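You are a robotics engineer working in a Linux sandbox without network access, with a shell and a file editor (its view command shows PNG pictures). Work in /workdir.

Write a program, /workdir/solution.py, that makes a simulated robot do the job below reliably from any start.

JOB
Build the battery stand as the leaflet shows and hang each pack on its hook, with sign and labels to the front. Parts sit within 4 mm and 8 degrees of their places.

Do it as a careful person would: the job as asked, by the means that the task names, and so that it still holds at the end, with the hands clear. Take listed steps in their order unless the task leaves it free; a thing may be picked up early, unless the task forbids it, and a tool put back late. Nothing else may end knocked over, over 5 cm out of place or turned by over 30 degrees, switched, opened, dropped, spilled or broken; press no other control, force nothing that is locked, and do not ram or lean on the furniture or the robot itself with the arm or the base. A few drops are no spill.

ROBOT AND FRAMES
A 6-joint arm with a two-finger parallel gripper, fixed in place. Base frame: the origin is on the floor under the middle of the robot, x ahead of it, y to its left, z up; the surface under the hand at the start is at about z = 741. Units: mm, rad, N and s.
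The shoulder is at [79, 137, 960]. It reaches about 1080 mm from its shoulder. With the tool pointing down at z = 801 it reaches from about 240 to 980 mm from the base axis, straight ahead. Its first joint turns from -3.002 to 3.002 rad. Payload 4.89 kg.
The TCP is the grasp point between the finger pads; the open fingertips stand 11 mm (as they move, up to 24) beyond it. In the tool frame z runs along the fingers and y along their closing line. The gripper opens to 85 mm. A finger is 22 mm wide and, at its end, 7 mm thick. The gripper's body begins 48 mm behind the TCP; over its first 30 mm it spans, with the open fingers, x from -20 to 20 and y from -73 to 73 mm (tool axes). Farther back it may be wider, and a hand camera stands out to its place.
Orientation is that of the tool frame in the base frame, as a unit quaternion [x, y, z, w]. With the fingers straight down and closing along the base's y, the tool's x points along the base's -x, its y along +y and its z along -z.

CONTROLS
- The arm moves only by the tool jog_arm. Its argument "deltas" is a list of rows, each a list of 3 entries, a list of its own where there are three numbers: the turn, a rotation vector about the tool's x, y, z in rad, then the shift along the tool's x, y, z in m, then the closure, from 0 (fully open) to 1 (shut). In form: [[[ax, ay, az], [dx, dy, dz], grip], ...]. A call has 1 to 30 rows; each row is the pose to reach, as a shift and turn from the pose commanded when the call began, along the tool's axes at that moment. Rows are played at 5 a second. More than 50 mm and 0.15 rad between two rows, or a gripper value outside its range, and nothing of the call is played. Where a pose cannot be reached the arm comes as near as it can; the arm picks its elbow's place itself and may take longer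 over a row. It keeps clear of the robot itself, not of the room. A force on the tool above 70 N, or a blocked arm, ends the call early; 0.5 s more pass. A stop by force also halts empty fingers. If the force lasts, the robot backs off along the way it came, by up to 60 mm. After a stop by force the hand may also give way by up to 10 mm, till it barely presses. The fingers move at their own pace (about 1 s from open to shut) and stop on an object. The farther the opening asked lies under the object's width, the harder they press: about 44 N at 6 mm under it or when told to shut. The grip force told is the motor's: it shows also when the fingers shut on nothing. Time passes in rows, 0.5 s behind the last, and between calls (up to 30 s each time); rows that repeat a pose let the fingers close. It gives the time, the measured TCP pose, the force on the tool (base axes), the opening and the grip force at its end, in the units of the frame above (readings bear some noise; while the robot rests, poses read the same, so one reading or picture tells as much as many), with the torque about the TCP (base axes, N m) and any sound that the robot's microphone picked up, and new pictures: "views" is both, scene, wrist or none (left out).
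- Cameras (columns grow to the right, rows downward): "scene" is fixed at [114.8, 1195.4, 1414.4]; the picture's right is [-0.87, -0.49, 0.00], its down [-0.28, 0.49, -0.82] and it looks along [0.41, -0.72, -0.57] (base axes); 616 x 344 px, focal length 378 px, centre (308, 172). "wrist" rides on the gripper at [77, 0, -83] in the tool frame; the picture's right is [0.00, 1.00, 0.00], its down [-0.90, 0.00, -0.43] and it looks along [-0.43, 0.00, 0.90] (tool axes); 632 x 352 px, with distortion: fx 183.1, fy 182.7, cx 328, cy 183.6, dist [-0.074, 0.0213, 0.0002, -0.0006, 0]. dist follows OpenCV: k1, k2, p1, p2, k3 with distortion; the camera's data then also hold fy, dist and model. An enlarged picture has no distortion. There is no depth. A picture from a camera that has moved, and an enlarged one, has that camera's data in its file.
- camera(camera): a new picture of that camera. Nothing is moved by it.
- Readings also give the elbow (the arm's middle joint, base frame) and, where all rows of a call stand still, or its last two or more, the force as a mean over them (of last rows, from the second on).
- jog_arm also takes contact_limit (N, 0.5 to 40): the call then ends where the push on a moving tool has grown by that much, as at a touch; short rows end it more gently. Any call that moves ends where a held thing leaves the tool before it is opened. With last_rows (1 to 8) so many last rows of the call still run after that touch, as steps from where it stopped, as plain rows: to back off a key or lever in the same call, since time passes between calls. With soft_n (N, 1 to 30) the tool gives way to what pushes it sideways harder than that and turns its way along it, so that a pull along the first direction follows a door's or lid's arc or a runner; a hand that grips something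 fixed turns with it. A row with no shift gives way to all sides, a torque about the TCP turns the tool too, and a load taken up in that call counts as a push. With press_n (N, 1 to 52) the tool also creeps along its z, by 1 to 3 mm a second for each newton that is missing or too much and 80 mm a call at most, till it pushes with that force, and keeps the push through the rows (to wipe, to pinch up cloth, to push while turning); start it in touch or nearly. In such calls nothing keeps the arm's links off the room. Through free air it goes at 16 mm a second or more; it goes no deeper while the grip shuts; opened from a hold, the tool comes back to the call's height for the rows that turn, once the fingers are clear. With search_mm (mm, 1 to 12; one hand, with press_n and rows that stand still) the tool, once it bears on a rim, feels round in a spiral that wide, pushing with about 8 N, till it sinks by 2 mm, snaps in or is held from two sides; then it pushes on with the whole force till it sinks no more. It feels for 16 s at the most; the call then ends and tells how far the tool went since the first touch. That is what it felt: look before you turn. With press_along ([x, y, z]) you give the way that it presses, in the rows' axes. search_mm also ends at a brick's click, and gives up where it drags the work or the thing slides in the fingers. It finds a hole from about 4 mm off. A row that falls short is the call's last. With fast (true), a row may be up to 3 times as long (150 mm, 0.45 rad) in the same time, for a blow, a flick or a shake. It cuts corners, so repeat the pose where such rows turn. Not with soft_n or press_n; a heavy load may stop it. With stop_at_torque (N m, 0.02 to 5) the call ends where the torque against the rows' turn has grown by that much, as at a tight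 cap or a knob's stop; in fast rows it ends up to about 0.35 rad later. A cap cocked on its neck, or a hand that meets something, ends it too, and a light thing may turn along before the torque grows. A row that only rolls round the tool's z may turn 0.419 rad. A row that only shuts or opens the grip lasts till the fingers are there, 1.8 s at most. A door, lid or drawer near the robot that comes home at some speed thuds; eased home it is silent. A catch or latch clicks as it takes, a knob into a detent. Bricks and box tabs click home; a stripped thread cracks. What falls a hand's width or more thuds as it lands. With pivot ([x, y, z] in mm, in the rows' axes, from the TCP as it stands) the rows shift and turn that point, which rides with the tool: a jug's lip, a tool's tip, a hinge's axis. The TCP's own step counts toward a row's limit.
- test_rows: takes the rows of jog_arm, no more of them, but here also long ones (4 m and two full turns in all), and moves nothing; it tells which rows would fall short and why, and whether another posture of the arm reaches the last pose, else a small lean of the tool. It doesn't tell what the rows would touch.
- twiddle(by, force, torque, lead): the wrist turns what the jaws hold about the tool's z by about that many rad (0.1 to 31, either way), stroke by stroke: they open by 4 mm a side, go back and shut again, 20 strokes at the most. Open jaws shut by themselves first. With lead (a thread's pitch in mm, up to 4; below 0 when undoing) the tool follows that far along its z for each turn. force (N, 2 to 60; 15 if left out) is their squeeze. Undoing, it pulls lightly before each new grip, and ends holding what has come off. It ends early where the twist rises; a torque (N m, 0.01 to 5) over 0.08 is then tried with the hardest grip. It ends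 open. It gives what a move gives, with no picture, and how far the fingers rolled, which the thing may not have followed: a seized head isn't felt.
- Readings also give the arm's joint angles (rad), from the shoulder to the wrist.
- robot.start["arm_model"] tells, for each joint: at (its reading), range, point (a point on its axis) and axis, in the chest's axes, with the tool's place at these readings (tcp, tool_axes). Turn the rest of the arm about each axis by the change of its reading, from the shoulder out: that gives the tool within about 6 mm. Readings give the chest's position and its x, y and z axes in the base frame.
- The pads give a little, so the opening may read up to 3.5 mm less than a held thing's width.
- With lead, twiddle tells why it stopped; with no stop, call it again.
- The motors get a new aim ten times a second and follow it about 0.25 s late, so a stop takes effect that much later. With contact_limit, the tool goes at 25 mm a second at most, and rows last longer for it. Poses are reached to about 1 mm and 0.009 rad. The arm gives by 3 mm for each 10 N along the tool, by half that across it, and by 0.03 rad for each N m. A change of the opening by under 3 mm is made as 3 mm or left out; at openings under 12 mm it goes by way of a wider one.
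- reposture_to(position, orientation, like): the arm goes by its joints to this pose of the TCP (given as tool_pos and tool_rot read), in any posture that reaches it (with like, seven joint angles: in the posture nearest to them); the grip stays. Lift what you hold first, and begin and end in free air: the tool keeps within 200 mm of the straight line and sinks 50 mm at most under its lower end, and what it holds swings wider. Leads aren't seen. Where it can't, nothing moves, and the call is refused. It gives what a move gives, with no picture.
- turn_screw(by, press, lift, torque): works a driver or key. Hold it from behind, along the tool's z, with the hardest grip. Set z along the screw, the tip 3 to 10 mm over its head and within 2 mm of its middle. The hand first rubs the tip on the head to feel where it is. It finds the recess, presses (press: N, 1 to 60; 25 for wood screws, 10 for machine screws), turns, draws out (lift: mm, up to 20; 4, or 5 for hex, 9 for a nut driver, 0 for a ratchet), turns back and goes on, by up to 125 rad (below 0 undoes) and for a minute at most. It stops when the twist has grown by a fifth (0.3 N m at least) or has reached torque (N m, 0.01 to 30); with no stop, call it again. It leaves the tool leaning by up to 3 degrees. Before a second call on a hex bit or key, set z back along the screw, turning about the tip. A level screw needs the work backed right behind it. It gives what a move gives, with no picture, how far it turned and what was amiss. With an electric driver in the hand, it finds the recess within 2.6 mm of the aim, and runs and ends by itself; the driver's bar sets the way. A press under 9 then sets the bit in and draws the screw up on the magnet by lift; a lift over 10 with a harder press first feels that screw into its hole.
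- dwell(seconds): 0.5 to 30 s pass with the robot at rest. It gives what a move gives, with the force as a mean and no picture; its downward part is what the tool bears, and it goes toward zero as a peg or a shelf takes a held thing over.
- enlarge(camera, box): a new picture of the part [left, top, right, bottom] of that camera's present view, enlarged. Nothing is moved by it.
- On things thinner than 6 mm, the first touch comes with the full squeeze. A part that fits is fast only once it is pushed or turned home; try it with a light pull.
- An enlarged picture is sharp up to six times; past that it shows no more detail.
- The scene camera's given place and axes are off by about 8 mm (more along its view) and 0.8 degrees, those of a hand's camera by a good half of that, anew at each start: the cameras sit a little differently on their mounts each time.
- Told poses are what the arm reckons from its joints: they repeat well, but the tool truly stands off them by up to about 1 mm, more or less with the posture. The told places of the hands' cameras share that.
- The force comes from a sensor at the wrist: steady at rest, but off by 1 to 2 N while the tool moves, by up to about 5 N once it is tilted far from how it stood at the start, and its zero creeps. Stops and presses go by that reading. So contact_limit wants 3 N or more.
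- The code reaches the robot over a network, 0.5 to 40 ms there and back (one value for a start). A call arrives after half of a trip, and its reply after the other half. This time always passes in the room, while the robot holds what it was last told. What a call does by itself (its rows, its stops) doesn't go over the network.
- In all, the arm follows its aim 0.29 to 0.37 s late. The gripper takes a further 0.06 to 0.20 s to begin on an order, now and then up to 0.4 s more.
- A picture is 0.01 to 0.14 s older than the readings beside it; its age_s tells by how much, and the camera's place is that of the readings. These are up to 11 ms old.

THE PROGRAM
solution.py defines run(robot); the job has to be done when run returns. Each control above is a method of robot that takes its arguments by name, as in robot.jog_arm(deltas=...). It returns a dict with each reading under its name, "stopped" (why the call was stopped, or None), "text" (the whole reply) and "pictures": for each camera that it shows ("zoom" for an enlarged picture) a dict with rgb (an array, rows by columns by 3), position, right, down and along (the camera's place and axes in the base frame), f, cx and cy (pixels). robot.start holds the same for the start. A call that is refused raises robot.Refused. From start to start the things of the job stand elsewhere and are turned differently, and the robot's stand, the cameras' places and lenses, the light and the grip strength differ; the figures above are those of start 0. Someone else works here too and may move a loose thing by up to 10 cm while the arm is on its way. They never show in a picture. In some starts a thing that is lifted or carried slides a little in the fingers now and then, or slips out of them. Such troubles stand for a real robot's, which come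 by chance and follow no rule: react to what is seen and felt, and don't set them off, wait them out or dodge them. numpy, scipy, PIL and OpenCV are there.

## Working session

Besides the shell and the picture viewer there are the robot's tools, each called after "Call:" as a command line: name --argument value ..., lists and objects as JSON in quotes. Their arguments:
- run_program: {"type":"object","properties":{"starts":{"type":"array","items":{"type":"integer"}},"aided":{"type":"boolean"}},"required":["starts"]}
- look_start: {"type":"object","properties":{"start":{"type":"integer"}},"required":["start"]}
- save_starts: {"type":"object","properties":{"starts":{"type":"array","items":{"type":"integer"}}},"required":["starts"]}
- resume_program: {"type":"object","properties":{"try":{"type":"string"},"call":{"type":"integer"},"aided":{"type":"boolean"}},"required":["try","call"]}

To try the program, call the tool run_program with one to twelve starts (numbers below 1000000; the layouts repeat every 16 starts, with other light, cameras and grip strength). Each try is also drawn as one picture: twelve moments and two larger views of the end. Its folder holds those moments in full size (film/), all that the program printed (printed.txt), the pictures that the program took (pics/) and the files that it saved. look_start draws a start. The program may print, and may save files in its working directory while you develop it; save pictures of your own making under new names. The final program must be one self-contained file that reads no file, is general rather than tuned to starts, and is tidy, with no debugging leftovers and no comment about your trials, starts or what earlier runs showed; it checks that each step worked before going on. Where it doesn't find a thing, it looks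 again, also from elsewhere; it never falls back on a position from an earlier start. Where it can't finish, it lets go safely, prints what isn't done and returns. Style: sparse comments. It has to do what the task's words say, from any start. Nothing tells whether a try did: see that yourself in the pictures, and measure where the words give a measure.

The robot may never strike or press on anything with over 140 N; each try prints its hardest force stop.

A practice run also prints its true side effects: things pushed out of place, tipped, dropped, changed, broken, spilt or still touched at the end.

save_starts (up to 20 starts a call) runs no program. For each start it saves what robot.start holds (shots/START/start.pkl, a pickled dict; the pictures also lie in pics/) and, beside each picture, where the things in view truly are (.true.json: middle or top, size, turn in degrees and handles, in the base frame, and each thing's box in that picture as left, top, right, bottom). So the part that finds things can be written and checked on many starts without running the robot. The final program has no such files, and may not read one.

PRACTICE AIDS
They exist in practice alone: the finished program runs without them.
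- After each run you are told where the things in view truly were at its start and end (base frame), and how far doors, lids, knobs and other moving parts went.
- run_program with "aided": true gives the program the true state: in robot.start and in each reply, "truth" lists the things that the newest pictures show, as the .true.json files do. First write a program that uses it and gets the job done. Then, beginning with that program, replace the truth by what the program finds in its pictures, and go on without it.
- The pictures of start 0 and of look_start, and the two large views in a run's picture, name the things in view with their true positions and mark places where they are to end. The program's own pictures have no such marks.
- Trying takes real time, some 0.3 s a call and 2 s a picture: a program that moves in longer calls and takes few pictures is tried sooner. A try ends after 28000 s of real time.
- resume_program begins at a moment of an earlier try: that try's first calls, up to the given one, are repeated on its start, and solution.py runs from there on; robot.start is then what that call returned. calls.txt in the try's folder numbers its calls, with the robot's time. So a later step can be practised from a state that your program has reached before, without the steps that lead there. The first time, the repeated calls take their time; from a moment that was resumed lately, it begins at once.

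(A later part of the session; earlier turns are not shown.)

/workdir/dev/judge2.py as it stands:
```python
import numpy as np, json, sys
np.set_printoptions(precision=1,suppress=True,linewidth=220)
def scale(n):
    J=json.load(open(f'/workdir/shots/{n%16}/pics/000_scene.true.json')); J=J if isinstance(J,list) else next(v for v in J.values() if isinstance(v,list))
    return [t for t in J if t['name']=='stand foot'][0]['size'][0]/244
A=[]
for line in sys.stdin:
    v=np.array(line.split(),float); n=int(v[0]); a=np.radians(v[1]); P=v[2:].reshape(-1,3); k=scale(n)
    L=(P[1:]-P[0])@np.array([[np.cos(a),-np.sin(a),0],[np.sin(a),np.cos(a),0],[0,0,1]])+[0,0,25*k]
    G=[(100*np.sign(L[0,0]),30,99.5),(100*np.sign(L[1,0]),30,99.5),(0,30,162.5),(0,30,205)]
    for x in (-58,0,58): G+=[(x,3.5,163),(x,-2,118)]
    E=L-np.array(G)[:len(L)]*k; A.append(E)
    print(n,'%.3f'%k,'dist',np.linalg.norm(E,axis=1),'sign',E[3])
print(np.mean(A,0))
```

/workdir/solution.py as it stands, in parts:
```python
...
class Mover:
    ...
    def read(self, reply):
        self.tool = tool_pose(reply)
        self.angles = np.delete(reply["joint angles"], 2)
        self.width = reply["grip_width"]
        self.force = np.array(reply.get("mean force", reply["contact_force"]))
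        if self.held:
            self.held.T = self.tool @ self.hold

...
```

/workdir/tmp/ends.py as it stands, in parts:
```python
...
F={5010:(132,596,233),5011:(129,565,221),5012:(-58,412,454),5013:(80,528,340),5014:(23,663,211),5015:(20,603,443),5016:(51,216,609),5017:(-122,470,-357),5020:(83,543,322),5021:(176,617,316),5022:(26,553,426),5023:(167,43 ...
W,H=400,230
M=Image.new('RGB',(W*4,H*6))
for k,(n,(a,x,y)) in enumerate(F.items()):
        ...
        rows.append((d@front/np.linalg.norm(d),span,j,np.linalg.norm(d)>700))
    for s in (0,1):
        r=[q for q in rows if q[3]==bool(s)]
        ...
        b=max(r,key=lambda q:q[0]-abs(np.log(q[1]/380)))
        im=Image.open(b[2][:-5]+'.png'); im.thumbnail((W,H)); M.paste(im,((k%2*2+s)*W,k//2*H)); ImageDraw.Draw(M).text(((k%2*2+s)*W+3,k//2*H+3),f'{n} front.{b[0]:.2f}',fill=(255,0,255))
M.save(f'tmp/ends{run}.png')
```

View /workdir/tmp/ends063.png

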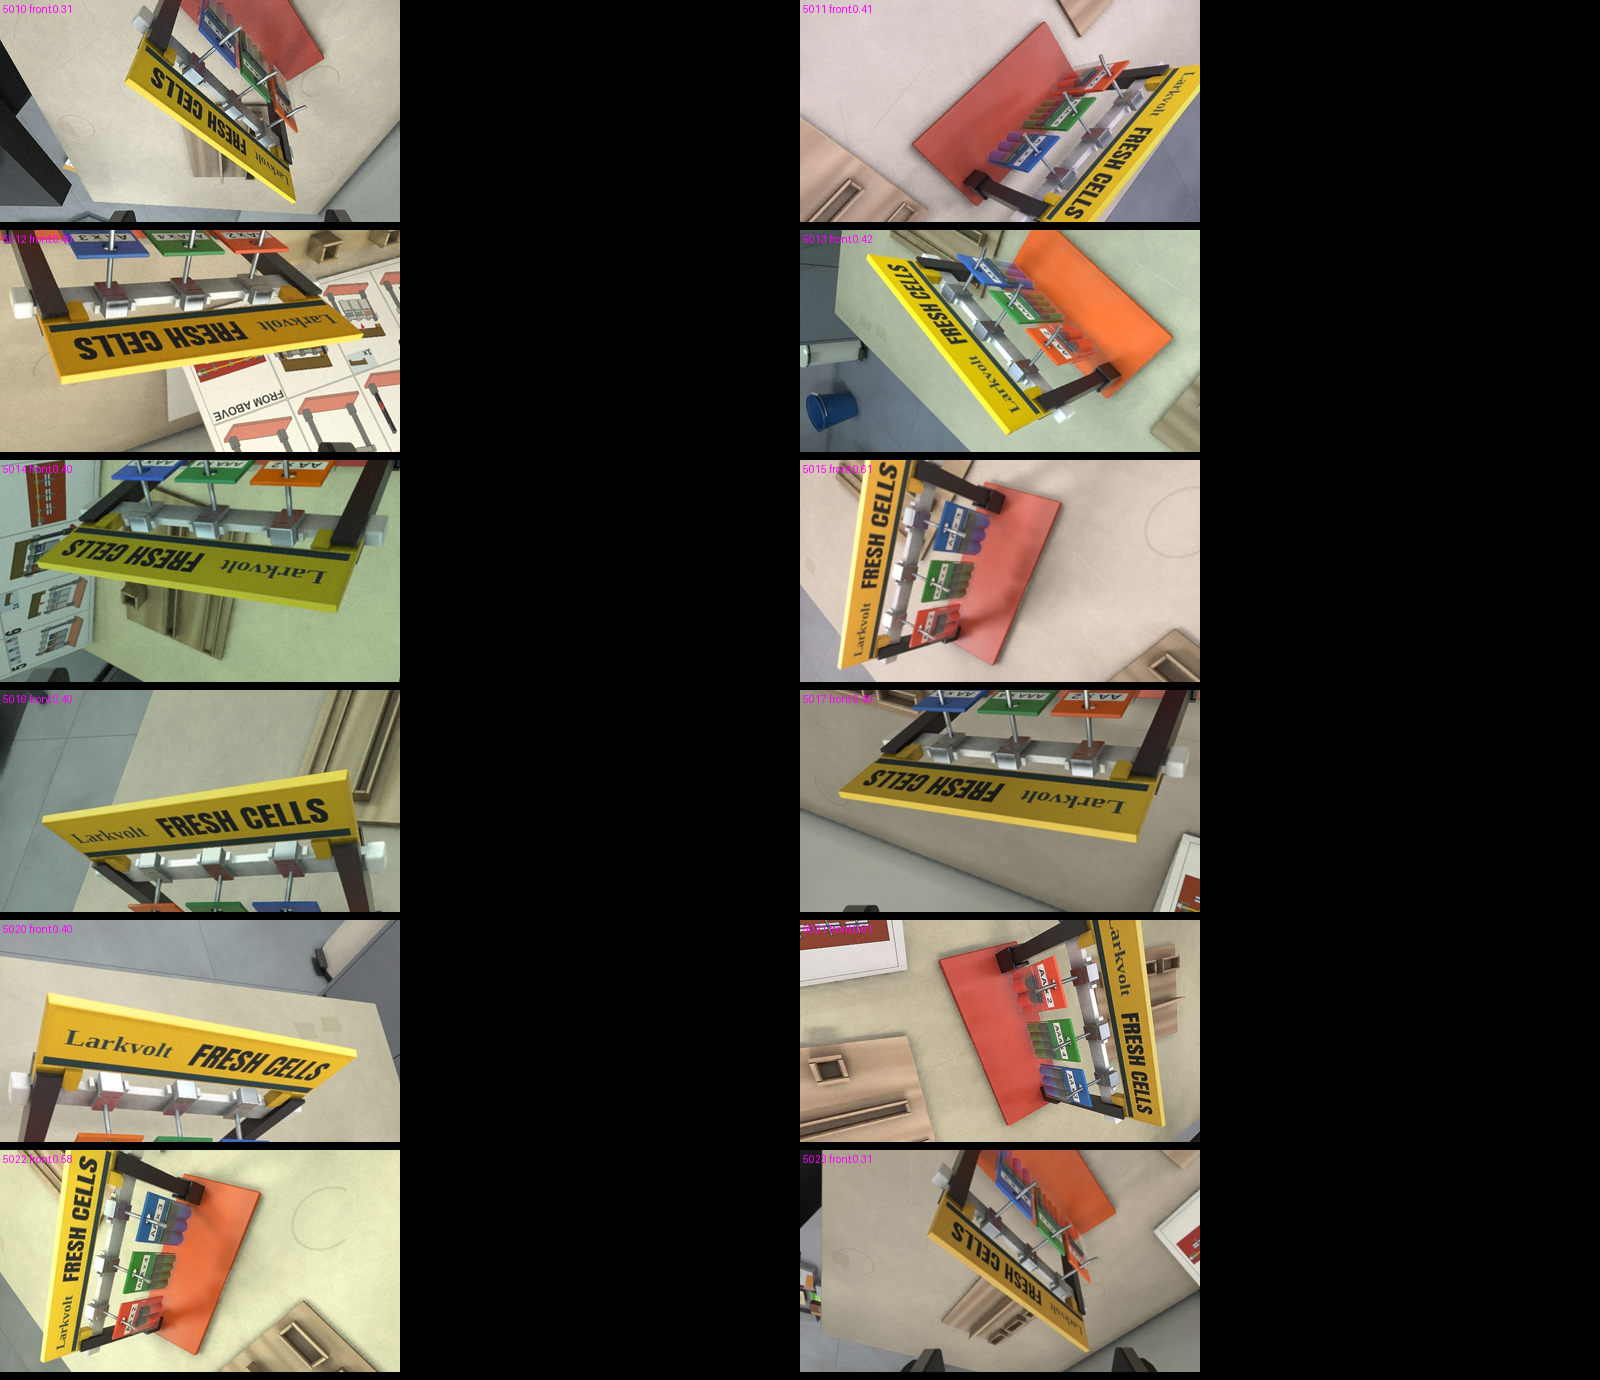

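Call:
run_program --starts '[6000,6001,6002,6003,6008,6009,6010,6011,6016,6017,6026,6027]'

```text
start 6000: the program ran to its end; ended at 802 s after 569 calls; force stops 0; side effects: none; picture: runs/064_start6000/film.png
truly, at the start (base frame, mm): stand foot middle [438.0, 508.0, 764.0], turned 0.0 degrees; forked post middle [547.0, 773.0, 831.0], turned -91.0 degrees; forked post middle [545.0, 679.0, 831.0], turned -91.0 degrees; cross bar middle [431.0, 728.0, 761.0], turned -91.0 degrees; header sign middle [489.0, 727.0, 780.0], turned -91.0 degrees; display hook middle [485.0, 250.0, 774.0], turned -86.0 degrees; battery pack middle [581.0, 183.0, 792.0], turned -86.0 degrees; display hook middle [491.0, 177.0, 774.0], turned -86.0 degrees; battery pack middle [587.0, 110.0, 792.0], turned -86.0 degrees; display hook middle [496.0, 103.0, 774.0], turned -86.0 degrees; battery pack middle [576.0, 257.0, 792.0], turned -86.0 degrees; hook and battery board middle [529.0, 180.0, 760.0], turned -86.0 degrees
truly, at the end (base frame, mm): stand foot middle [438.0, 508.0, 764.0], turned 0.0 degrees; forked post middle [344.0, 537.0, 834.0], turned 180.0 degrees; forked post middle [533.0, 536.0, 834.0], turned 180.0 degrees; cross bar middle [439.0, 536.0, 894.0], turned 180.0 degrees; header sign middle [438.0, 535.0, 934.0], turned 0.0 degrees; display hook middle [384.0, 511.0, 895.0], turned 0.0 degrees; battery pack middle [383.0, 507.0, 853.0], turned 0.0 degrees; display hook middle [438.0, 511.0, 894.0], turned 0.0 degrees; battery pack middle [439.0, 507.0, 852.0], turned 0.0 degrees; display hook middle [493.0, 511.0, 894.0], turned 0.0 degrees; battery pack middle [493.0, 507.0, 852.0], turned 0.0 degrees; hook and battery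 board middle [530.0, 180.0, 760.0], turned -86.0 degrees
The stand is built and the packs hang on their hooks.

start 6001: the program ran to its end; ended at 800 s after 563 calls; force stops 0; side effects: none; picture: runs/064_start6001/film.png
truly, at the start (base frame, mm): stand foot middle [496.0, 434.0, 760.0], turned -50.0 degrees; forked post middle [671.0, 748.0, 828.0], turned -101.0 degrees; forked post middle [652.0, 652.0, 828.0], turned -101.0 degrees; cross bar middle [545.0, 723.0, 756.0], turned -101.0 degrees; header sign middle [604.0, 711.0, 776.0], turned -101.0 degrees; display hook middle [540.0, 246.0, 770.0], turned -94.0 degrees; battery pack middle [629.0, 165.0, 788.0], turned -94.0 degrees; display hook middle [535.0, 170.0, 770.0], turned -94.0 degrees; battery pack middle [624.0, 89.0, 788.0], turned -94.0 degrees; display hook middle [530.0, 94.0, 770.0], turned -94.0 degrees; battery pack middle [633.0, 240.0, 788.0], turned -94.0 degrees; hook and battery board middle [575.0, 168.0, 756.0], turned -94.0 degrees
truly, at the end (base frame, mm): stand foot middle [496.0, 434.0, 760.0], turned -50.0 degrees; forked post middle [580.0, 377.0, 832.0], turned -50.0 degrees; forked post middle [456.0, 527.0, 832.0], turned -50.0 degrees; cross bar middle [518.0, 453.0, 894.0], turned -50.0 degrees; header sign middle [518.0, 452.0, 935.0], turned -50.0 degrees; display hook middle [461.0, 480.0, 894.0], turned -50.0 degrees; battery pack middle [459.0, 478.0, 851.0], turned -50.0 degrees; display hook middle [498.0, 436.0, 894.0], turned -50.0 degrees; battery pack middle [494.0, 434.0, 851.0], turned -50.0 degrees; display hook middle [533.0, 393.0, 894.0], turned -50.0 degrees; battery pack middle [530.0, 391.0, 851.0], turned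 -51.0 degrees
The stand is built and the packs hang on their hooks.

start 6002: the program ran to its end; ended at 1149 s after 717 calls; force stops 0; side effects: none; picture: runs/064_start6002/film.png
truly, at the start (base frame, mm): stand foot middle [546.0, 248.0, 756.0], turned 132.0 degrees; forked post middle [690.0, 582.0, 826.0], turned -98.0 degrees; forked post middle [677.0, 484.0, 826.0], turned -98.0 degrees; cross bar middle [588.0, 397.0, 745.0], turned 175.0 degrees; header sign middle [625.0, 541.0, 773.0], turned -98.0 degrees; display hook middle [534.0, 35.0, 767.0], turned -88.0 degrees; battery pack middle [630.0, -39.0, 785.0], turned -88.0 degrees; display hook middle [536.0, -42.0, 767.0], turned -88.0 degrees; battery pack middle [632.0, -116.0, 785.0], turned -88.0 degrees; display hook middle [538.0, -118.0, 767.0], turned -88.0 degrees; battery pack middle [628.0, 38.0, 785.0], turned -88.0 degrees; hook and battery board middle [576.0, -41.0, 752.0], turned -88.0 degrees
truly, at the end (base frame, mm): stand foot middle [546.0, 248.0, 756.0], turned 132.0 degrees; forked post middle [591.0, 156.0, 830.0], turned 132.0 degrees; forked post middle [459.0, 302.0, 830.0], turned -48.0 degrees; cross bar middle [525.0, 229.0, 892.0], turned 132.0 degrees; header sign middle [525.0, 229.0, 933.0], turned 132.0 degrees; display hook middle [582.0, 204.0, 892.0], turned 132.0 degrees; battery pack middle [585.0, 207.0, 849.0], turned 132.0 degrees; display hook middle [544.0, 246.0, 892.0], turned 132.0 degrees; battery pack middle [548.0, 250.0, 849.0], turned 131.0 degrees; display hook middle [506.0, 288.0, 892.0], turned 132.0 degrees; battery pack middle [510.0, 292.0, 849.0], turned 131.0 degrees; hook and battery board middle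 [576.0, -41.0, 752.0], turned -89.0 degrees
Trying again: the green pack slipped out of the fingers.
The stand is built and the packs hang on their hooks.

start 6003: the program ran to its end; ended at 978 s after 634 calls; force stops 0; side effects: none; picture: runs/064_start6003/film.png
truly, at the start (base frame, mm): stand foot middle [565.0, 221.0, 754.0], turned 129.0 degrees; forked post middle [432.0, 561.0, 822.0], turned -47.0 degrees; forked post middle [498.0, 490.0, 822.0], turned -47.0 degrees; cross bar middle [379.0, 446.0, 751.0], turned -47.0 degrees; header sign middle [423.0, 486.0, 771.0], turned -47.0 degrees; display hook middle [731.0, 104.0, 765.0], turned -47.0 degrees; battery pack middle [850.0, 112.0, 782.0], turned -47.0 degrees; display hook middle [782.0, 49.0, 765.0], turned -47.0 degrees; battery pack middle [901.0, 57.0, 782.0], turned -47.0 degrees; display hook middle [833.0, -6.0, 765.0], turned -47.0 degrees; battery pack middle [799.0, 167.0, 782.0], turned -47.0 degrees; hook and battery board middle [811.0, 76.0, 751.0], turned -47.0 degrees
truly, at the end (base frame, mm): stand foot middle [565.0, 221.0, 754.0], turned 129.0 degrees; forked post middle [604.0, 128.0, 826.0], turned -51.0 degrees; forked post middle [482.0, 277.0, 826.0], turned -51.0 degrees; cross bar middle [543.0, 203.0, 887.0], turned -51.0 degrees; header sign middle [543.0, 204.0, 928.0], turned 129.0 degrees; display hook middle [598.0, 176.0, 887.0], turned 129.0 degrees; battery pack middle [602.0, 178.0, 845.0], turned 129.0 degrees; display hook middle [562.0, 220.0, 887.0], turned 129.0 degrees; battery pack middle [566.0, 224.0, 844.0], turned 130.0 degrees; display hook middle [527.0, 263.0, 887.0], turned 129.0 degrees; battery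 pack middle [530.0, 266.0, 845.0], turned 130.0 degrees; frame parts board middle [423.0, 486.0, 748.0], turned -47.0 degrees
Trying again: the green pack slipped out of the fingers.
The stand is built and the packs hang on their hooks.

start 6008: the program ran to its end; ended at 804 s after 567 calls; force stops 0; side effects: none; picture: runs/064_start6008/film.png
truly, at the start (base frame, mm): stand foot middle [216.0, 609.0, 766.0], turned 51.0 degrees; forked post middle [61.0, 920.0, 832.0], turned -48.0 degrees; forked post middle [122.0, 850.0, 832.0], turned -48.0 degrees; cross bar middle [7.0, 810.0, 763.0], turned -48.0 degrees; header sign middle [50.0, 848.0, 782.0], turned -48.0 degrees; display hook middle [333.0, 478.0, 776.0], turned -53.0 degrees; battery pack middle [448.0, 473.0, 793.0], turned -53.0 degrees; display hook middle [376.0, 420.0, 776.0], turned -53.0 degrees; battery pack middle [491.0, 415.0, 793.0], turned -53.0 degrees; display hook middle [420.0, 362.0, 776.0], turned -53.0 degrees; battery pack middle [405.0, 531.0, 793.0], turned -53.0 degrees
truly, at the end (base frame, mm): stand foot middle [216.0, 609.0, 766.0], turned 51.0 degrees; forked post middle [136.0, 554.0, 835.0], turned -129.0 degrees; forked post middle [252.0, 699.0, 835.0], turned -129.0 degrees; cross bar middle [194.0, 626.0, 894.0], turned -129.0 degrees; header sign middle [194.0, 625.0, 933.0], turned 51.0 degrees; display hook middle [179.0, 568.0, 895.0], turned 51.0 degrees; battery pack middle [182.0, 565.0, 853.0], turned 51.0 degrees; display hook middle [212.0, 610.0, 894.0], turned 51.0 degrees; battery pack middle [216.0, 606.0, 853.0], turned 51.0 degrees; display hook middle [246.0, 652.0, 894.0], turned 51.0 degrees; battery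 pack middle [250.0, 648.0, 853.0], turned 51.0 degrees; hook and battery board middle [407.0, 443.0, 762.0], turned -53.0 degrees
The stand is built and the packs hang on their hooks.

start 6009: the program ran to its end; ended at 1250 s after 777 calls; force stops 0; side effects: none; picture: runs/064_start6009/film.png
truly, at the start (base frame, mm): stand foot middle [470.0, -357.0, 770.0], turned -122.0 degrees; forked post middle [788.0, -197.0, 836.0], turned -134.0 degrees; forked post middle [723.0, -264.0, 836.0], turned -134.0 degrees; cross bar middle [673.0, -152.0, 767.0], turned -134.0 degrees; header sign middle [715.0, -192.0, 786.0], turned -134.0 degrees; display hook middle [341.0, -505.0, 780.0], turned -136.0 degrees; battery pack middle [351.0, -620.0, 797.0], turned -136.0 degrees; display hook middle [288.0, -556.0, 780.0], turned -136.0 degrees; battery pack middle [299.0, -671.0, 797.0], turned -136.0 degrees; display hook middle [236.0, -607.0, 780.0], turned -136.0 degrees; battery pack middle [403.0, -569.0, 797.0], turned -136.0 degrees; hook and battery board middle [315.0, -584.0, 766.0], turned -136.0 degrees
truly, at the end (base frame, mm): stand foot middle [470.0, -357.0, 770.0], turned -122.0 degrees; forked post middle [444.0, -451.0, 840.0], turned -122.0 degrees; forked post middle [543.0, -292.0, 840.0], turned -122.0 degrees; cross bar middle [493.0, -372.0, 898.0], turned -122.0 degrees; header sign middle [493.0, -372.0, 938.0], turned -122.0 degrees; display hook middle [501.0, -313.0, 899.0], turned -122.0 degrees; battery pack middle [497.0, -310.0, 858.0], turned -122.0 degrees; display hook middle [472.0, -359.0, 899.0], turned -122.0 degrees; battery pack middle [468.0, -356.0, 858.0], turned -122.0 degrees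; display hook middle [444.0, -405.0, 899.0], turned -122.0 degrees; battery pack middle [439.0, -402.0, 858.0], turned -122.0 degrees; frame parts board middle [715.0, -192.0, 763.0], turned -134.0 degrees
Trying again: the blue pack slipped out of the fingers.
Trying again: the blue pack slipped out of the fingers.
Trying again: the blue pack slipped out of the fingers.
The stand is built and the packs hang on their hooks.

start 6010: the program ran to its end; ended at 835 s after 588 calls; force stops 0; side effects: none; picture: runs/064_start6010/film.png
truly, at the start (base frame, mm): stand foot middle [483.0, 360.0, 773.0], turned -41.0 degrees; forked post middle [542.0, 703.0, 840.0], turned -94.0 degrees; forked post middle [536.0, 608.0, 840.0], turned -94.0 degrees; cross bar middle [423.0, 663.0, 769.0], turned -94.0 degrees; header sign middle [482.0, 660.0, 789.0], turned -94.0 degrees; display hook middle [489.0, 167.0, 783.0], turned -92.0 degrees; battery pack middle [579.0, 90.0, 800.0], turned -92.0 degrees; display hook middle [487.0, 93.0, 783.0], turned -92.0 degrees; battery pack middle [577.0, 16.0, 800.0], turned -92.0 degrees; display hook middle [485.0, 18.0, 783.0], turned -92.0 degrees; battery pack middle [581.0, 165.0, 800.0], turned -92.0 degrees; hook and battery board middle [527.0, 92.0, 769.0], turned -92.0 degrees
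truly, at the end (base frame, mm): stand foot middle [483.0, 360.0, 773.0], turned -41.0 degrees; forked post middle [574.0, 319.0, 844.0], turned 139.0 degrees; forked post middle [430.0, 444.0, 844.0], turned -41.0 degrees; cross bar middle [502.0, 381.0, 904.0], turned 139.0 degrees; header sign middle [501.0, 380.0, 944.0], turned -41.0 degrees; display hook middle [443.0, 399.0, 904.0], turned -41.0 degrees; battery pack middle [440.0, 395.0, 862.0], turned -41.0 degrees; display hook middle [485.0, 362.0, 904.0], turned -41.0 degrees; battery pack middle [482.0, 359.0, 862.0], turned -41.0 degrees; display hook middle [527.0, 326.0, 904.0], turned -41.0 degrees; battery pack middle [524.0, 323.0, 862.0], turned -41.0 degrees; hook and battery board middle [527.0, 92.0, 769.0], turned -92.0 degrees
The stand is built and the packs hang on their hooks.

start 6011: the program ran to its end; ended at 875 s after 581 calls; force stops 0; side effects: none; picture: runs/064_start6011/film.png
truly, at the start (base frame, mm): stand foot middle [582.0, 237.0, 760.0], turned 33.0 degrees; forked post middle [765.0, 566.0, 826.0], turned -96.0 degrees; forked post middle [755.0, 473.0, 826.0], turned -96.0 degrees; cross bar middle [631.0, 513.0, 757.0], turned 85.0 degrees; header sign middle [704.0, 525.0, 776.0], turned -96.0 degrees; display hook middle [619.0, 52.0, 770.0], turned -101.0 degrees; battery pack middle [693.0, -37.0, 787.0], turned -101.0 degrees; display hook middle [605.0, -19.0, 770.0], turned -101.0 degrees; battery pack middle [678.0, -108.0, 787.0], turned -101.0 degrees; display hook middle [591.0, -91.0, 770.0], turned -101.0 degrees; battery pack middle [707.0, 34.0, 787.0], turned -101.0 degrees
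truly, at the end (base frame, mm): stand foot middle [582.0, 237.0, 760.0], turned 33.0 degrees; forked post middle [489.0, 209.0, 830.0], turned -147.0 degrees; forked post middle [645.0, 311.0, 830.0], turned -147.0 degrees; cross bar middle [567.0, 260.0, 888.0], turned 33.0 degrees; header sign middle [567.0, 259.0, 928.0], turned 33.0 degrees; display hook middle [536.0, 210.0, 889.0], turned 33.0 degrees; battery pack middle [538.0, 206.0, 848.0], turned 34.0 degrees; display hook middle [580.0, 239.0, 889.0], turned 33.0 degrees; battery pack middle [583.0, 236.0, 848.0], turned 33.0 degrees; display hook middle [625.0, 269.0, 889.0], turned 33.0 degrees; battery pack middle [628.0, 266.0, 848.0], turned 33.0 degrees; hook and battery board middle [643.0, -27.0, 757.0], turned -101.0 degrees
The stand is built and the packs hang on their hooks.

start 6016: the program ran to its end; ended at 827 s after 557 calls; force stops 0; side effects: none; picture: runs/064_start6016/film.png
truly, at the start (base frame, mm): stand foot middle [438.0, 508.0, 764.0], turned 0.0 degrees; forked post middle [547.0, 773.0, 831.0], turned -91.0 degrees; forked post middle [545.0, 679.0, 831.0], turned -91.0 degrees; cross bar middle [431.0, 728.0, 761.0], turned -91.0 degrees; header sign middle [489.0, 727.0, 780.0], turned -91.0 degrees; display hook middle [485.0, 250.0, 774.0], turned -86.0 degrees; battery pack middle [581.0, 183.0, 792.0], turned -86.0 degrees; display hook middle [491.0, 177.0, 774.0], turned -86.0 degrees; battery pack middle [587.0, 110.0, 792.0], turned -86.0 degrees; display hook middle [496.0, 103.0, 774.0], turned -86.0 degrees; battery pack middle [576.0, 257.0, 792.0], turned -86.0 degrees; hook and battery board middle [529.0, 180.0, 760.0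], turned -86.0 degrees
truly, at the end (base frame, mm): stand foot middle [438.0, 508.0, 764.0], turned 0.0 degrees; forked post middle [344.0, 537.0, 834.0], turned 180.0 degrees; forked post middle [533.0, 536.0, 834.0], turned 180.0 degrees; cross bar middle [439.0, 536.0, 894.0], turned 180.0 degrees; header sign middle [438.0, 536.0, 934.0], turned 0.0 degrees; display hook middle [384.0, 511.0, 895.0], turned 0.0 degrees; battery pack middle [384.0, 507.0, 853.0], turned 0.0 degrees; display hook middle [439.0, 511.0, 895.0], turned 0.0 degrees; battery pack middle [438.0, 507.0, 853.0], turned -1.0 degrees; display hook middle [493.0, 511.0, 894.0], turned 0.0 degrees; battery pack middle [493.0, 507.0, 853.0], turned 0.0 degrees
The stand is built and the packs hang on their hooks.

start 6017: the program ran to its end; ended at 791 s after 557 calls; force stops 0; side effects: none; picture: runs/064_start6017/film.png
truly, at the start (base frame, mm): stand foot middle [496.0, 434.0, 760.0], turned -50.0 degrees; forked post middle [671.0, 748.0, 828.0], turned -101.0 degrees; forked post middle [652.0, 652.0, 828.0], turned -101.0 degrees; cross bar middle [545.0, 723.0, 756.0], turned -101.0 degrees; header sign middle [604.0, 711.0, 776.0], turned -101.0 degrees; display hook middle [540.0, 246.0, 770.0], turned -94.0 degrees; battery pack middle [629.0, 165.0, 788.0], turned -94.0 degrees; display hook middle [535.0, 170.0, 770.0], turned -94.0 degrees; battery pack middle [624.0, 89.0, 788.0], turned -94.0 degrees; display hook middle [530.0, 94.0, 770.0], turned -94.0 degrees; battery pack middle [633.0, 240.0, 788.0], turned -94.0 degrees; hook and battery board middle [575.0, 168.0, 756.0], turned -94.0 degrees
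truly, at the end (base frame, mm): stand foot middle [496.0, 434.0, 760.0], turned -50.0 degrees; forked post middle [580.0, 377.0, 832.0], turned -50.0 degrees; forked post middle [456.0, 527.0, 832.0], turned -50.0 degrees; cross bar middle [518.0, 452.0, 894.0], turned -50.0 degrees; header sign middle [518.0, 451.0, 935.0], turned -50.0 degrees; display hook middle [463.0, 479.0, 895.0], turned -50.0 degrees; battery pack middle [459.0, 476.0, 851.0], turned -50.0 degrees; display hook middle [498.0, 435.0, 895.0], turned -50.0 degrees; battery pack middle [495.0, 433.0, 851.0], turned -51.0 degrees; display hook middle [534.0, 393.0, 895.0], turned -50.0 degrees; battery pack middle [530.0, 389.0, 851.0], turned -51.0 degrees; hook and battery board middle [575.0, 168.0, 756.0], turned -93.0 degrees
The stand is built and the packs hang on their hooks.

start 6026: the program ran to its end; ended at 802 s after 561 calls; force stops 0; side effects: none; picture: runs/064_start6026/film.png
truly, at the start (base frame, mm): stand foot middle [483.0, 360.0, 773.0], turned -41.0 degrees; forked post middle [542.0, 703.0, 840.0], turned -94.0 degrees; forked post middle [536.0, 608.0, 840.0], turned -94.0 degrees; cross bar middle [423.0, 663.0, 769.0], turned -94.0 degrees; header sign middle [482.0, 659.0, 789.0], turned -94.0 degrees; display hook middle [489.0, 167.0, 783.0], turned -92.0 degrees; battery pack middle [579.0, 90.0, 800.0], turned -92.0 degrees; display hook middle [487.0, 93.0, 783.0], turned -92.0 degrees; battery pack middle [577.0, 16.0, 800.0], turned -92.0 degrees; display hook middle [485.0, 18.0, 783.0], turned -92.0 degrees; battery pack middle [581.0, 164.0, 800.0], turned -92.0 degrees; hook and battery board middle [527.0, 91.0,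 769.0], turned -92.0 degrees
truly, at the end (base frame, mm): stand foot middle [483.0, 360.0, 773.0], turned -41.0 degrees; forked post middle [574.0, 319.0, 844.0], turned 139.0 degrees; forked post middle [430.0, 444.0, 844.0], turned -41.0 degrees; cross bar middle [502.0, 381.0, 904.0], turned 139.0 degrees; header sign middle [502.0, 381.0, 944.0], turned -41.0 degrees; display hook middle [444.0, 398.0, 905.0], turned -41.0 degrees; battery pack middle [441.0, 395.0, 862.0], turned -41.0 degrees; display hook middle [486.0, 362.0, 905.0], turned -41.0 degrees; battery pack middle [483.0, 358.0, 862.0], turned -41.0 degrees; display hook middle [527.0, 326.0, 905.0], turned -41.0 degrees; battery pack middle [524.0, 322.0, 862.0], turned -41.0 degrees; hook and battery board middle [527.0, 91.0, 769.0], turned -92.0 degrees
The stand is built and the packs hang on their hooks.

start 6027: the program ran to its end; ended at 880 s after 586 calls; force stops 0; side effects: none; picture: runs/064_start6027/film.png
truly, at the start (base frame, mm): stand foot middle [582.0, 237.0, 760.0], turned 33.0 degrees; forked post middle [765.0, 566.0, 826.0], turned -96.0 degrees; forked post middle [755.0, 473.0, 826.0], turned -96.0 degrees; cross bar middle [631.0, 513.0, 757.0], turned 85.0 degrees; header sign middle [704.0, 525.0, 776.0], turned -96.0 degrees; display hook middle [619.0, 52.0, 770.0], turned -101.0 degrees; battery pack middle [693.0, -37.0, 787.0], turned -101.0 degrees; display hook middle [605.0, -19.0, 770.0], turned -101.0 degrees; battery pack middle [678.0, -108.0, 787.0], turned -101.0 degrees; display hook middle [591.0, -91.0, 770.0], turned -101.0 degrees; battery pack middle [707.0, 34.0, 787.0], turned -101.0 degrees; hook and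 battery board middle [642.0, -27.0, 757.0], turned -101.0 degrees
truly, at the end (base frame, mm): stand foot middle [582.0, 237.0, 760.0], turned 33.0 degrees; forked post middle [489.0, 209.0, 830.0], turned -147.0 degrees; forked post middle [645.0, 311.0, 830.0], turned -147.0 degrees; cross bar middle [567.0, 260.0, 888.0], turned 33.0 degrees; header sign middle [568.0, 260.0, 928.0], turned 33.0 degrees; display hook middle [536.0, 210.0, 889.0], turned 33.0 degrees; battery pack middle [538.0, 206.0, 848.0], turned 34.0 degrees; display hook middle [580.0, 239.0, 889.0], turned 33.0 degrees; battery pack middle [582.0, 236.0, 848.0], turned 33.0 degrees; display hook middle [625.0, 269.0, 889.0], turned 33.0 degrees; battery pack middle [628.0, 265.0, 848.0], turned 33.0 degrees; hook and battery board middle [641.0, -26.0, 757.0], turned -101.0 degrees
The stand is built and the packs hang on their hooks.
```

```bash
cd /workdir && cat > tmp/r064.txt <<'E'
6000 0 438 508 764 344 537 834 533 536 834 439 536 894 438 535 934 384 511 895 383 507 853 438 511 894 439 507 852 493 511 894 493 507 852
6001 -50 496 434 760 580 377 832 456 527 832 518 453 894 518 452 935 461 480 894 459 478 851 498 436 894 494 434 851 533 393 894 530 391 851
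6002 132 546 248 756 591 156 830 459 302 830 525 229 892 525 229 933 582 204 892 585 207 849 544 246 892 548 250 849 506 288 892 510 292 849
6003 129 565 221 754 604 128 826 482 277 826 543 203 887 543 204 928 598 176 887 602 178 845 562 220 887 566 224 844 527 263 887 530 266 845
6008 51 216 609 766 136 554 835 252 699 835 194 626 894 194 625 933 179 568 895 182 565 853 212 610 894 216 606 853 246 652 894 250 648 853
6009 -122 470 -357 770 444 -451 840 543 -292 840 493 -372 898 493 -372 938 501 -313 899 497 -310 858 472 -359 899 468 -356 858 444 -405 899 439 -402 858
6010 -41 483 360 773 574 319 844 430 444 844 502 381 904 501 380 944 443 399 904 440 395 862 485 362 904 482 359 862 527 326 904 524 323 862
6011 33 582 237 760 489 209 830 645 311 830 567 260 888 567 259 928 536 210 889 538 206 848 580 239 889 583 236 848 625 269 889 628 266 848
6016 0 438 508 764 344 537 834 533 536 834 439 536 894 438 536 934 384 511 895 384 507 853 439 511 895 438 507 853 493 511 894 493 507 853
6017 -50 496 434 760 580 377 832 456 527 832 518 452 894 518 451 935 463 479 895 459 476 851 498 435 895 495 433 851 534 393 895 530 389 851
6026 -41 483 360 773 574 319 844 430 444 844 502 381 904 502 381 944 444 398 905 441 395 862 486 362 905 483 358 862 527 326 905 524 322 862
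6027 33 582 237 760 489 209 830 645 311 830 567 260 888 568 260 928 536 210 889 538 206 848 580 239 889 582 236 848 625 269 889 628 265 848
E
python dev/judge2.py < tmp/r064.txt | head -12
python - <<'E'
s=open('/workdir/tmp/ends.py').read()
i=s.index('F={'); j=s.index('\n',i)
s=s[:i]+"F={int(l.split()[0]):tuple(map(float,l.split()[1:4])) for l in open(f'tmp/r{run}.txt')}"+s[j:]
s=s.replace('W,H=400,230','W,H=520,295').replace('(W*4,H*6)','(W*3,H*4)').replace('for s in (0,1)','for s in (0,)').replace('(k%2*2+s)','(k%3)').replace('k//2','k//3')
open('/workdir/tmp/ends.py','w').write(s)
E
python tmp/ends.py 064; cmp solution.py runs/064_start6000/solution.py && cmp solution.py runs/063_start5010/solution.py && echo same; grep -n '#' solution.py; sed -n 1,25p solution.py; grep -n 'print(' solution.py
```

```text
6000 0.943 dist [0.8 0.8 1.1 1.3 1.2 1.6 0.3 1.4 0.5 1. ] sign [ 0.  -1.3  0.3]
6001 0.975 dist [1.7 0.9 0.5 1.1 1.5 2.1 0.9 1.4 2.1 1.8] sign [ 0.4 -0.8 -0.6]
6002 0.984 dist [1.6 1.2 1.4 1.2 0.8 1.7 0.7 1.8 0.8 1.7] sign [-0.1 -1.2 -0. ]
6003 0.963 dist [0.9 0.7 0.8 1.4 0.7 1.7 1.2 1.9 0.8 2. ] sign [ 0.6 -1.1  0.6]
6008 0.930 dist [0.5 0.9 0.6 1.7 1.4 1.8 1.8 2.4 1.8 2.3] sign [-1.4 -0.7 -0.5]
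6009 0.934 dist [0.5 0.8 0.9 0.8 0.5 1.1 0.8 1.2 0.3 1.3] sign [ 0.5 -0.6 -0.2]
6010 0.955 dist [0.2 0.4 0.7 2.  0.9 0.2 1.  0.5 0.8 0.9] sign [ 0.5 -1.7 -0.9]
6011 0.930 dist [1.  0.7 0.5 1.5 1.2 1.5 1.  1.6 0.8 1.9] sign [-0.6 -1.3  0.5]
6016 0.943 dist [0.8 0.8 1.1 0.4 1.2 1.7 1.4 1.6 0.5 1.6] sign [ 0.  -0.3  0.3]
6017 0.975 dist [1.7 0.9 0.9 1.9 1.  0.9 1.4 0.6 1.1 1. ] sign [ 1.1 -1.5 -0.6]
6026 0.955 dist [0.2 0.4 0.7 1.1 1.1 1.1 1.  1.4 0.3 0.5] sign [ 0.6 -0.3 -0.9]
6027 0.930 dist [1.  0.7 0.5 1.4 1.2 1.5 1.  1.9 0.8 1.5] sign [ 0.8 -1.   0.5]
same
24:# ---------------------------------------------------------------- geometry
267:# ---------------------------------------------------------------- the kit, at scale 1
318:# Where the parts come on their boards.
326:# Bounds on the wall and its shelf, from the middle of the table, which is midway between the boards.
364:# ---------------------------------------------------------------- seeing
463:        # A pale part melts into overexposed ground, so an edge that is missing there counts for little.
584:            # Differences between near samples, which a sheen or a soft shadow hardly changes.
729:# ---------------------------------------------------------------- moving
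733:    # How far the upper arm may lean back without meeting the robot's mast, by the first joint's angle.
967:# ---------------------------------------------------------------- looking
1002:        # A lost part may stand upright anywhere.
1359:# ---------------------------------------------------------------- handling
1361:# The part's pose (for a twin, maybe turned round), the tool's pose in it, and the opening to come with.
1574:    # An upturned plate that is left leaning like this lies down flat.
1713:# ---------------------------------------------------------------- building
"""Builds the battery stand from its leaflet. Lengths are in mm, angles in rad."""
import collections
import contextlib
import functools
import itertools

import cv2
import numpy as np
from scipy import ndimage
from scipy.sparse.csgraph import dijkstra
from scipy.spatial.transform import Rotation

X, Y, Z = np.eye(3)
DEG = np.pi / 180
SIDES = (-1, 1)
CUBE = np.array(list(itertools.product(SIDES, repeat=3)))
RNG = np.random.default_rng(0)


class Trouble(Exception):
    """A step that did not work out."""


# ---------------------------------------------------------------- geometry

1903:                print(f"Looking again: {trouble}.")
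1915:                print(f"Trying again: {trouble}.")
1932:        print("The stand is built and the packs hang on their hooks.")
1935:        print(f"Stopped: {trouble}. Not done: {undone}.")
```

View /workdir/tmp/ends064.png

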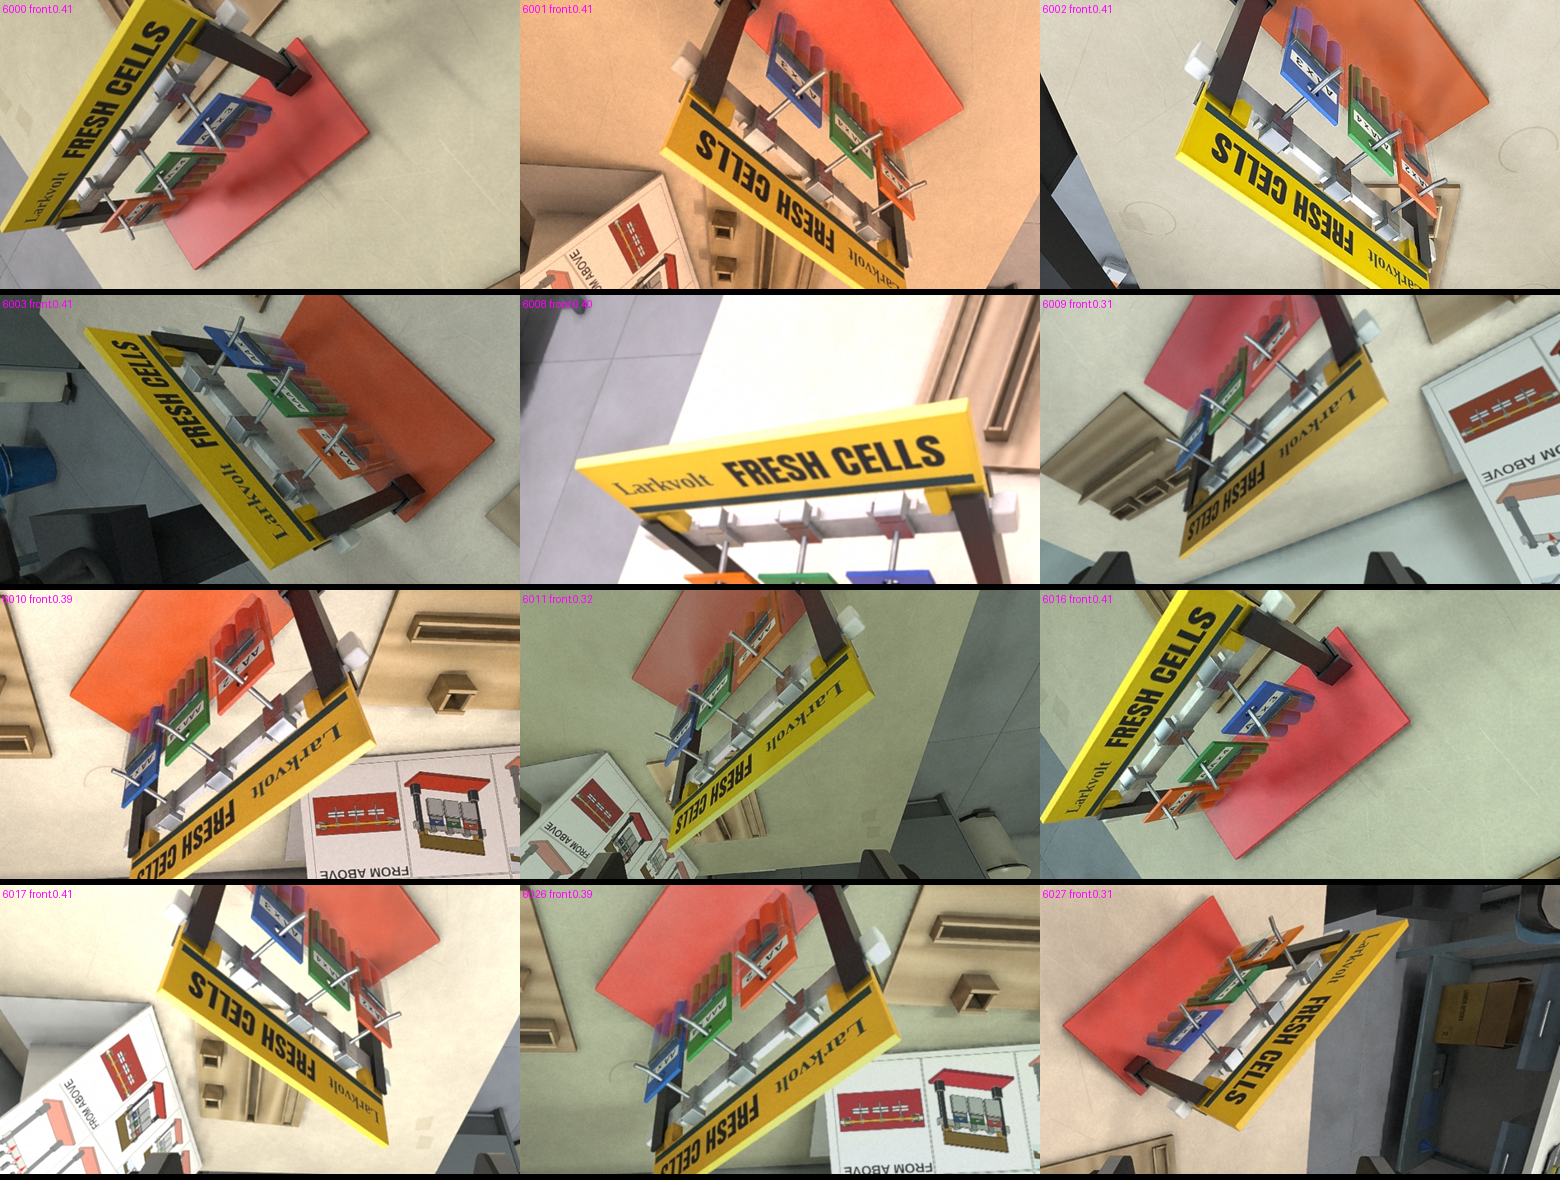

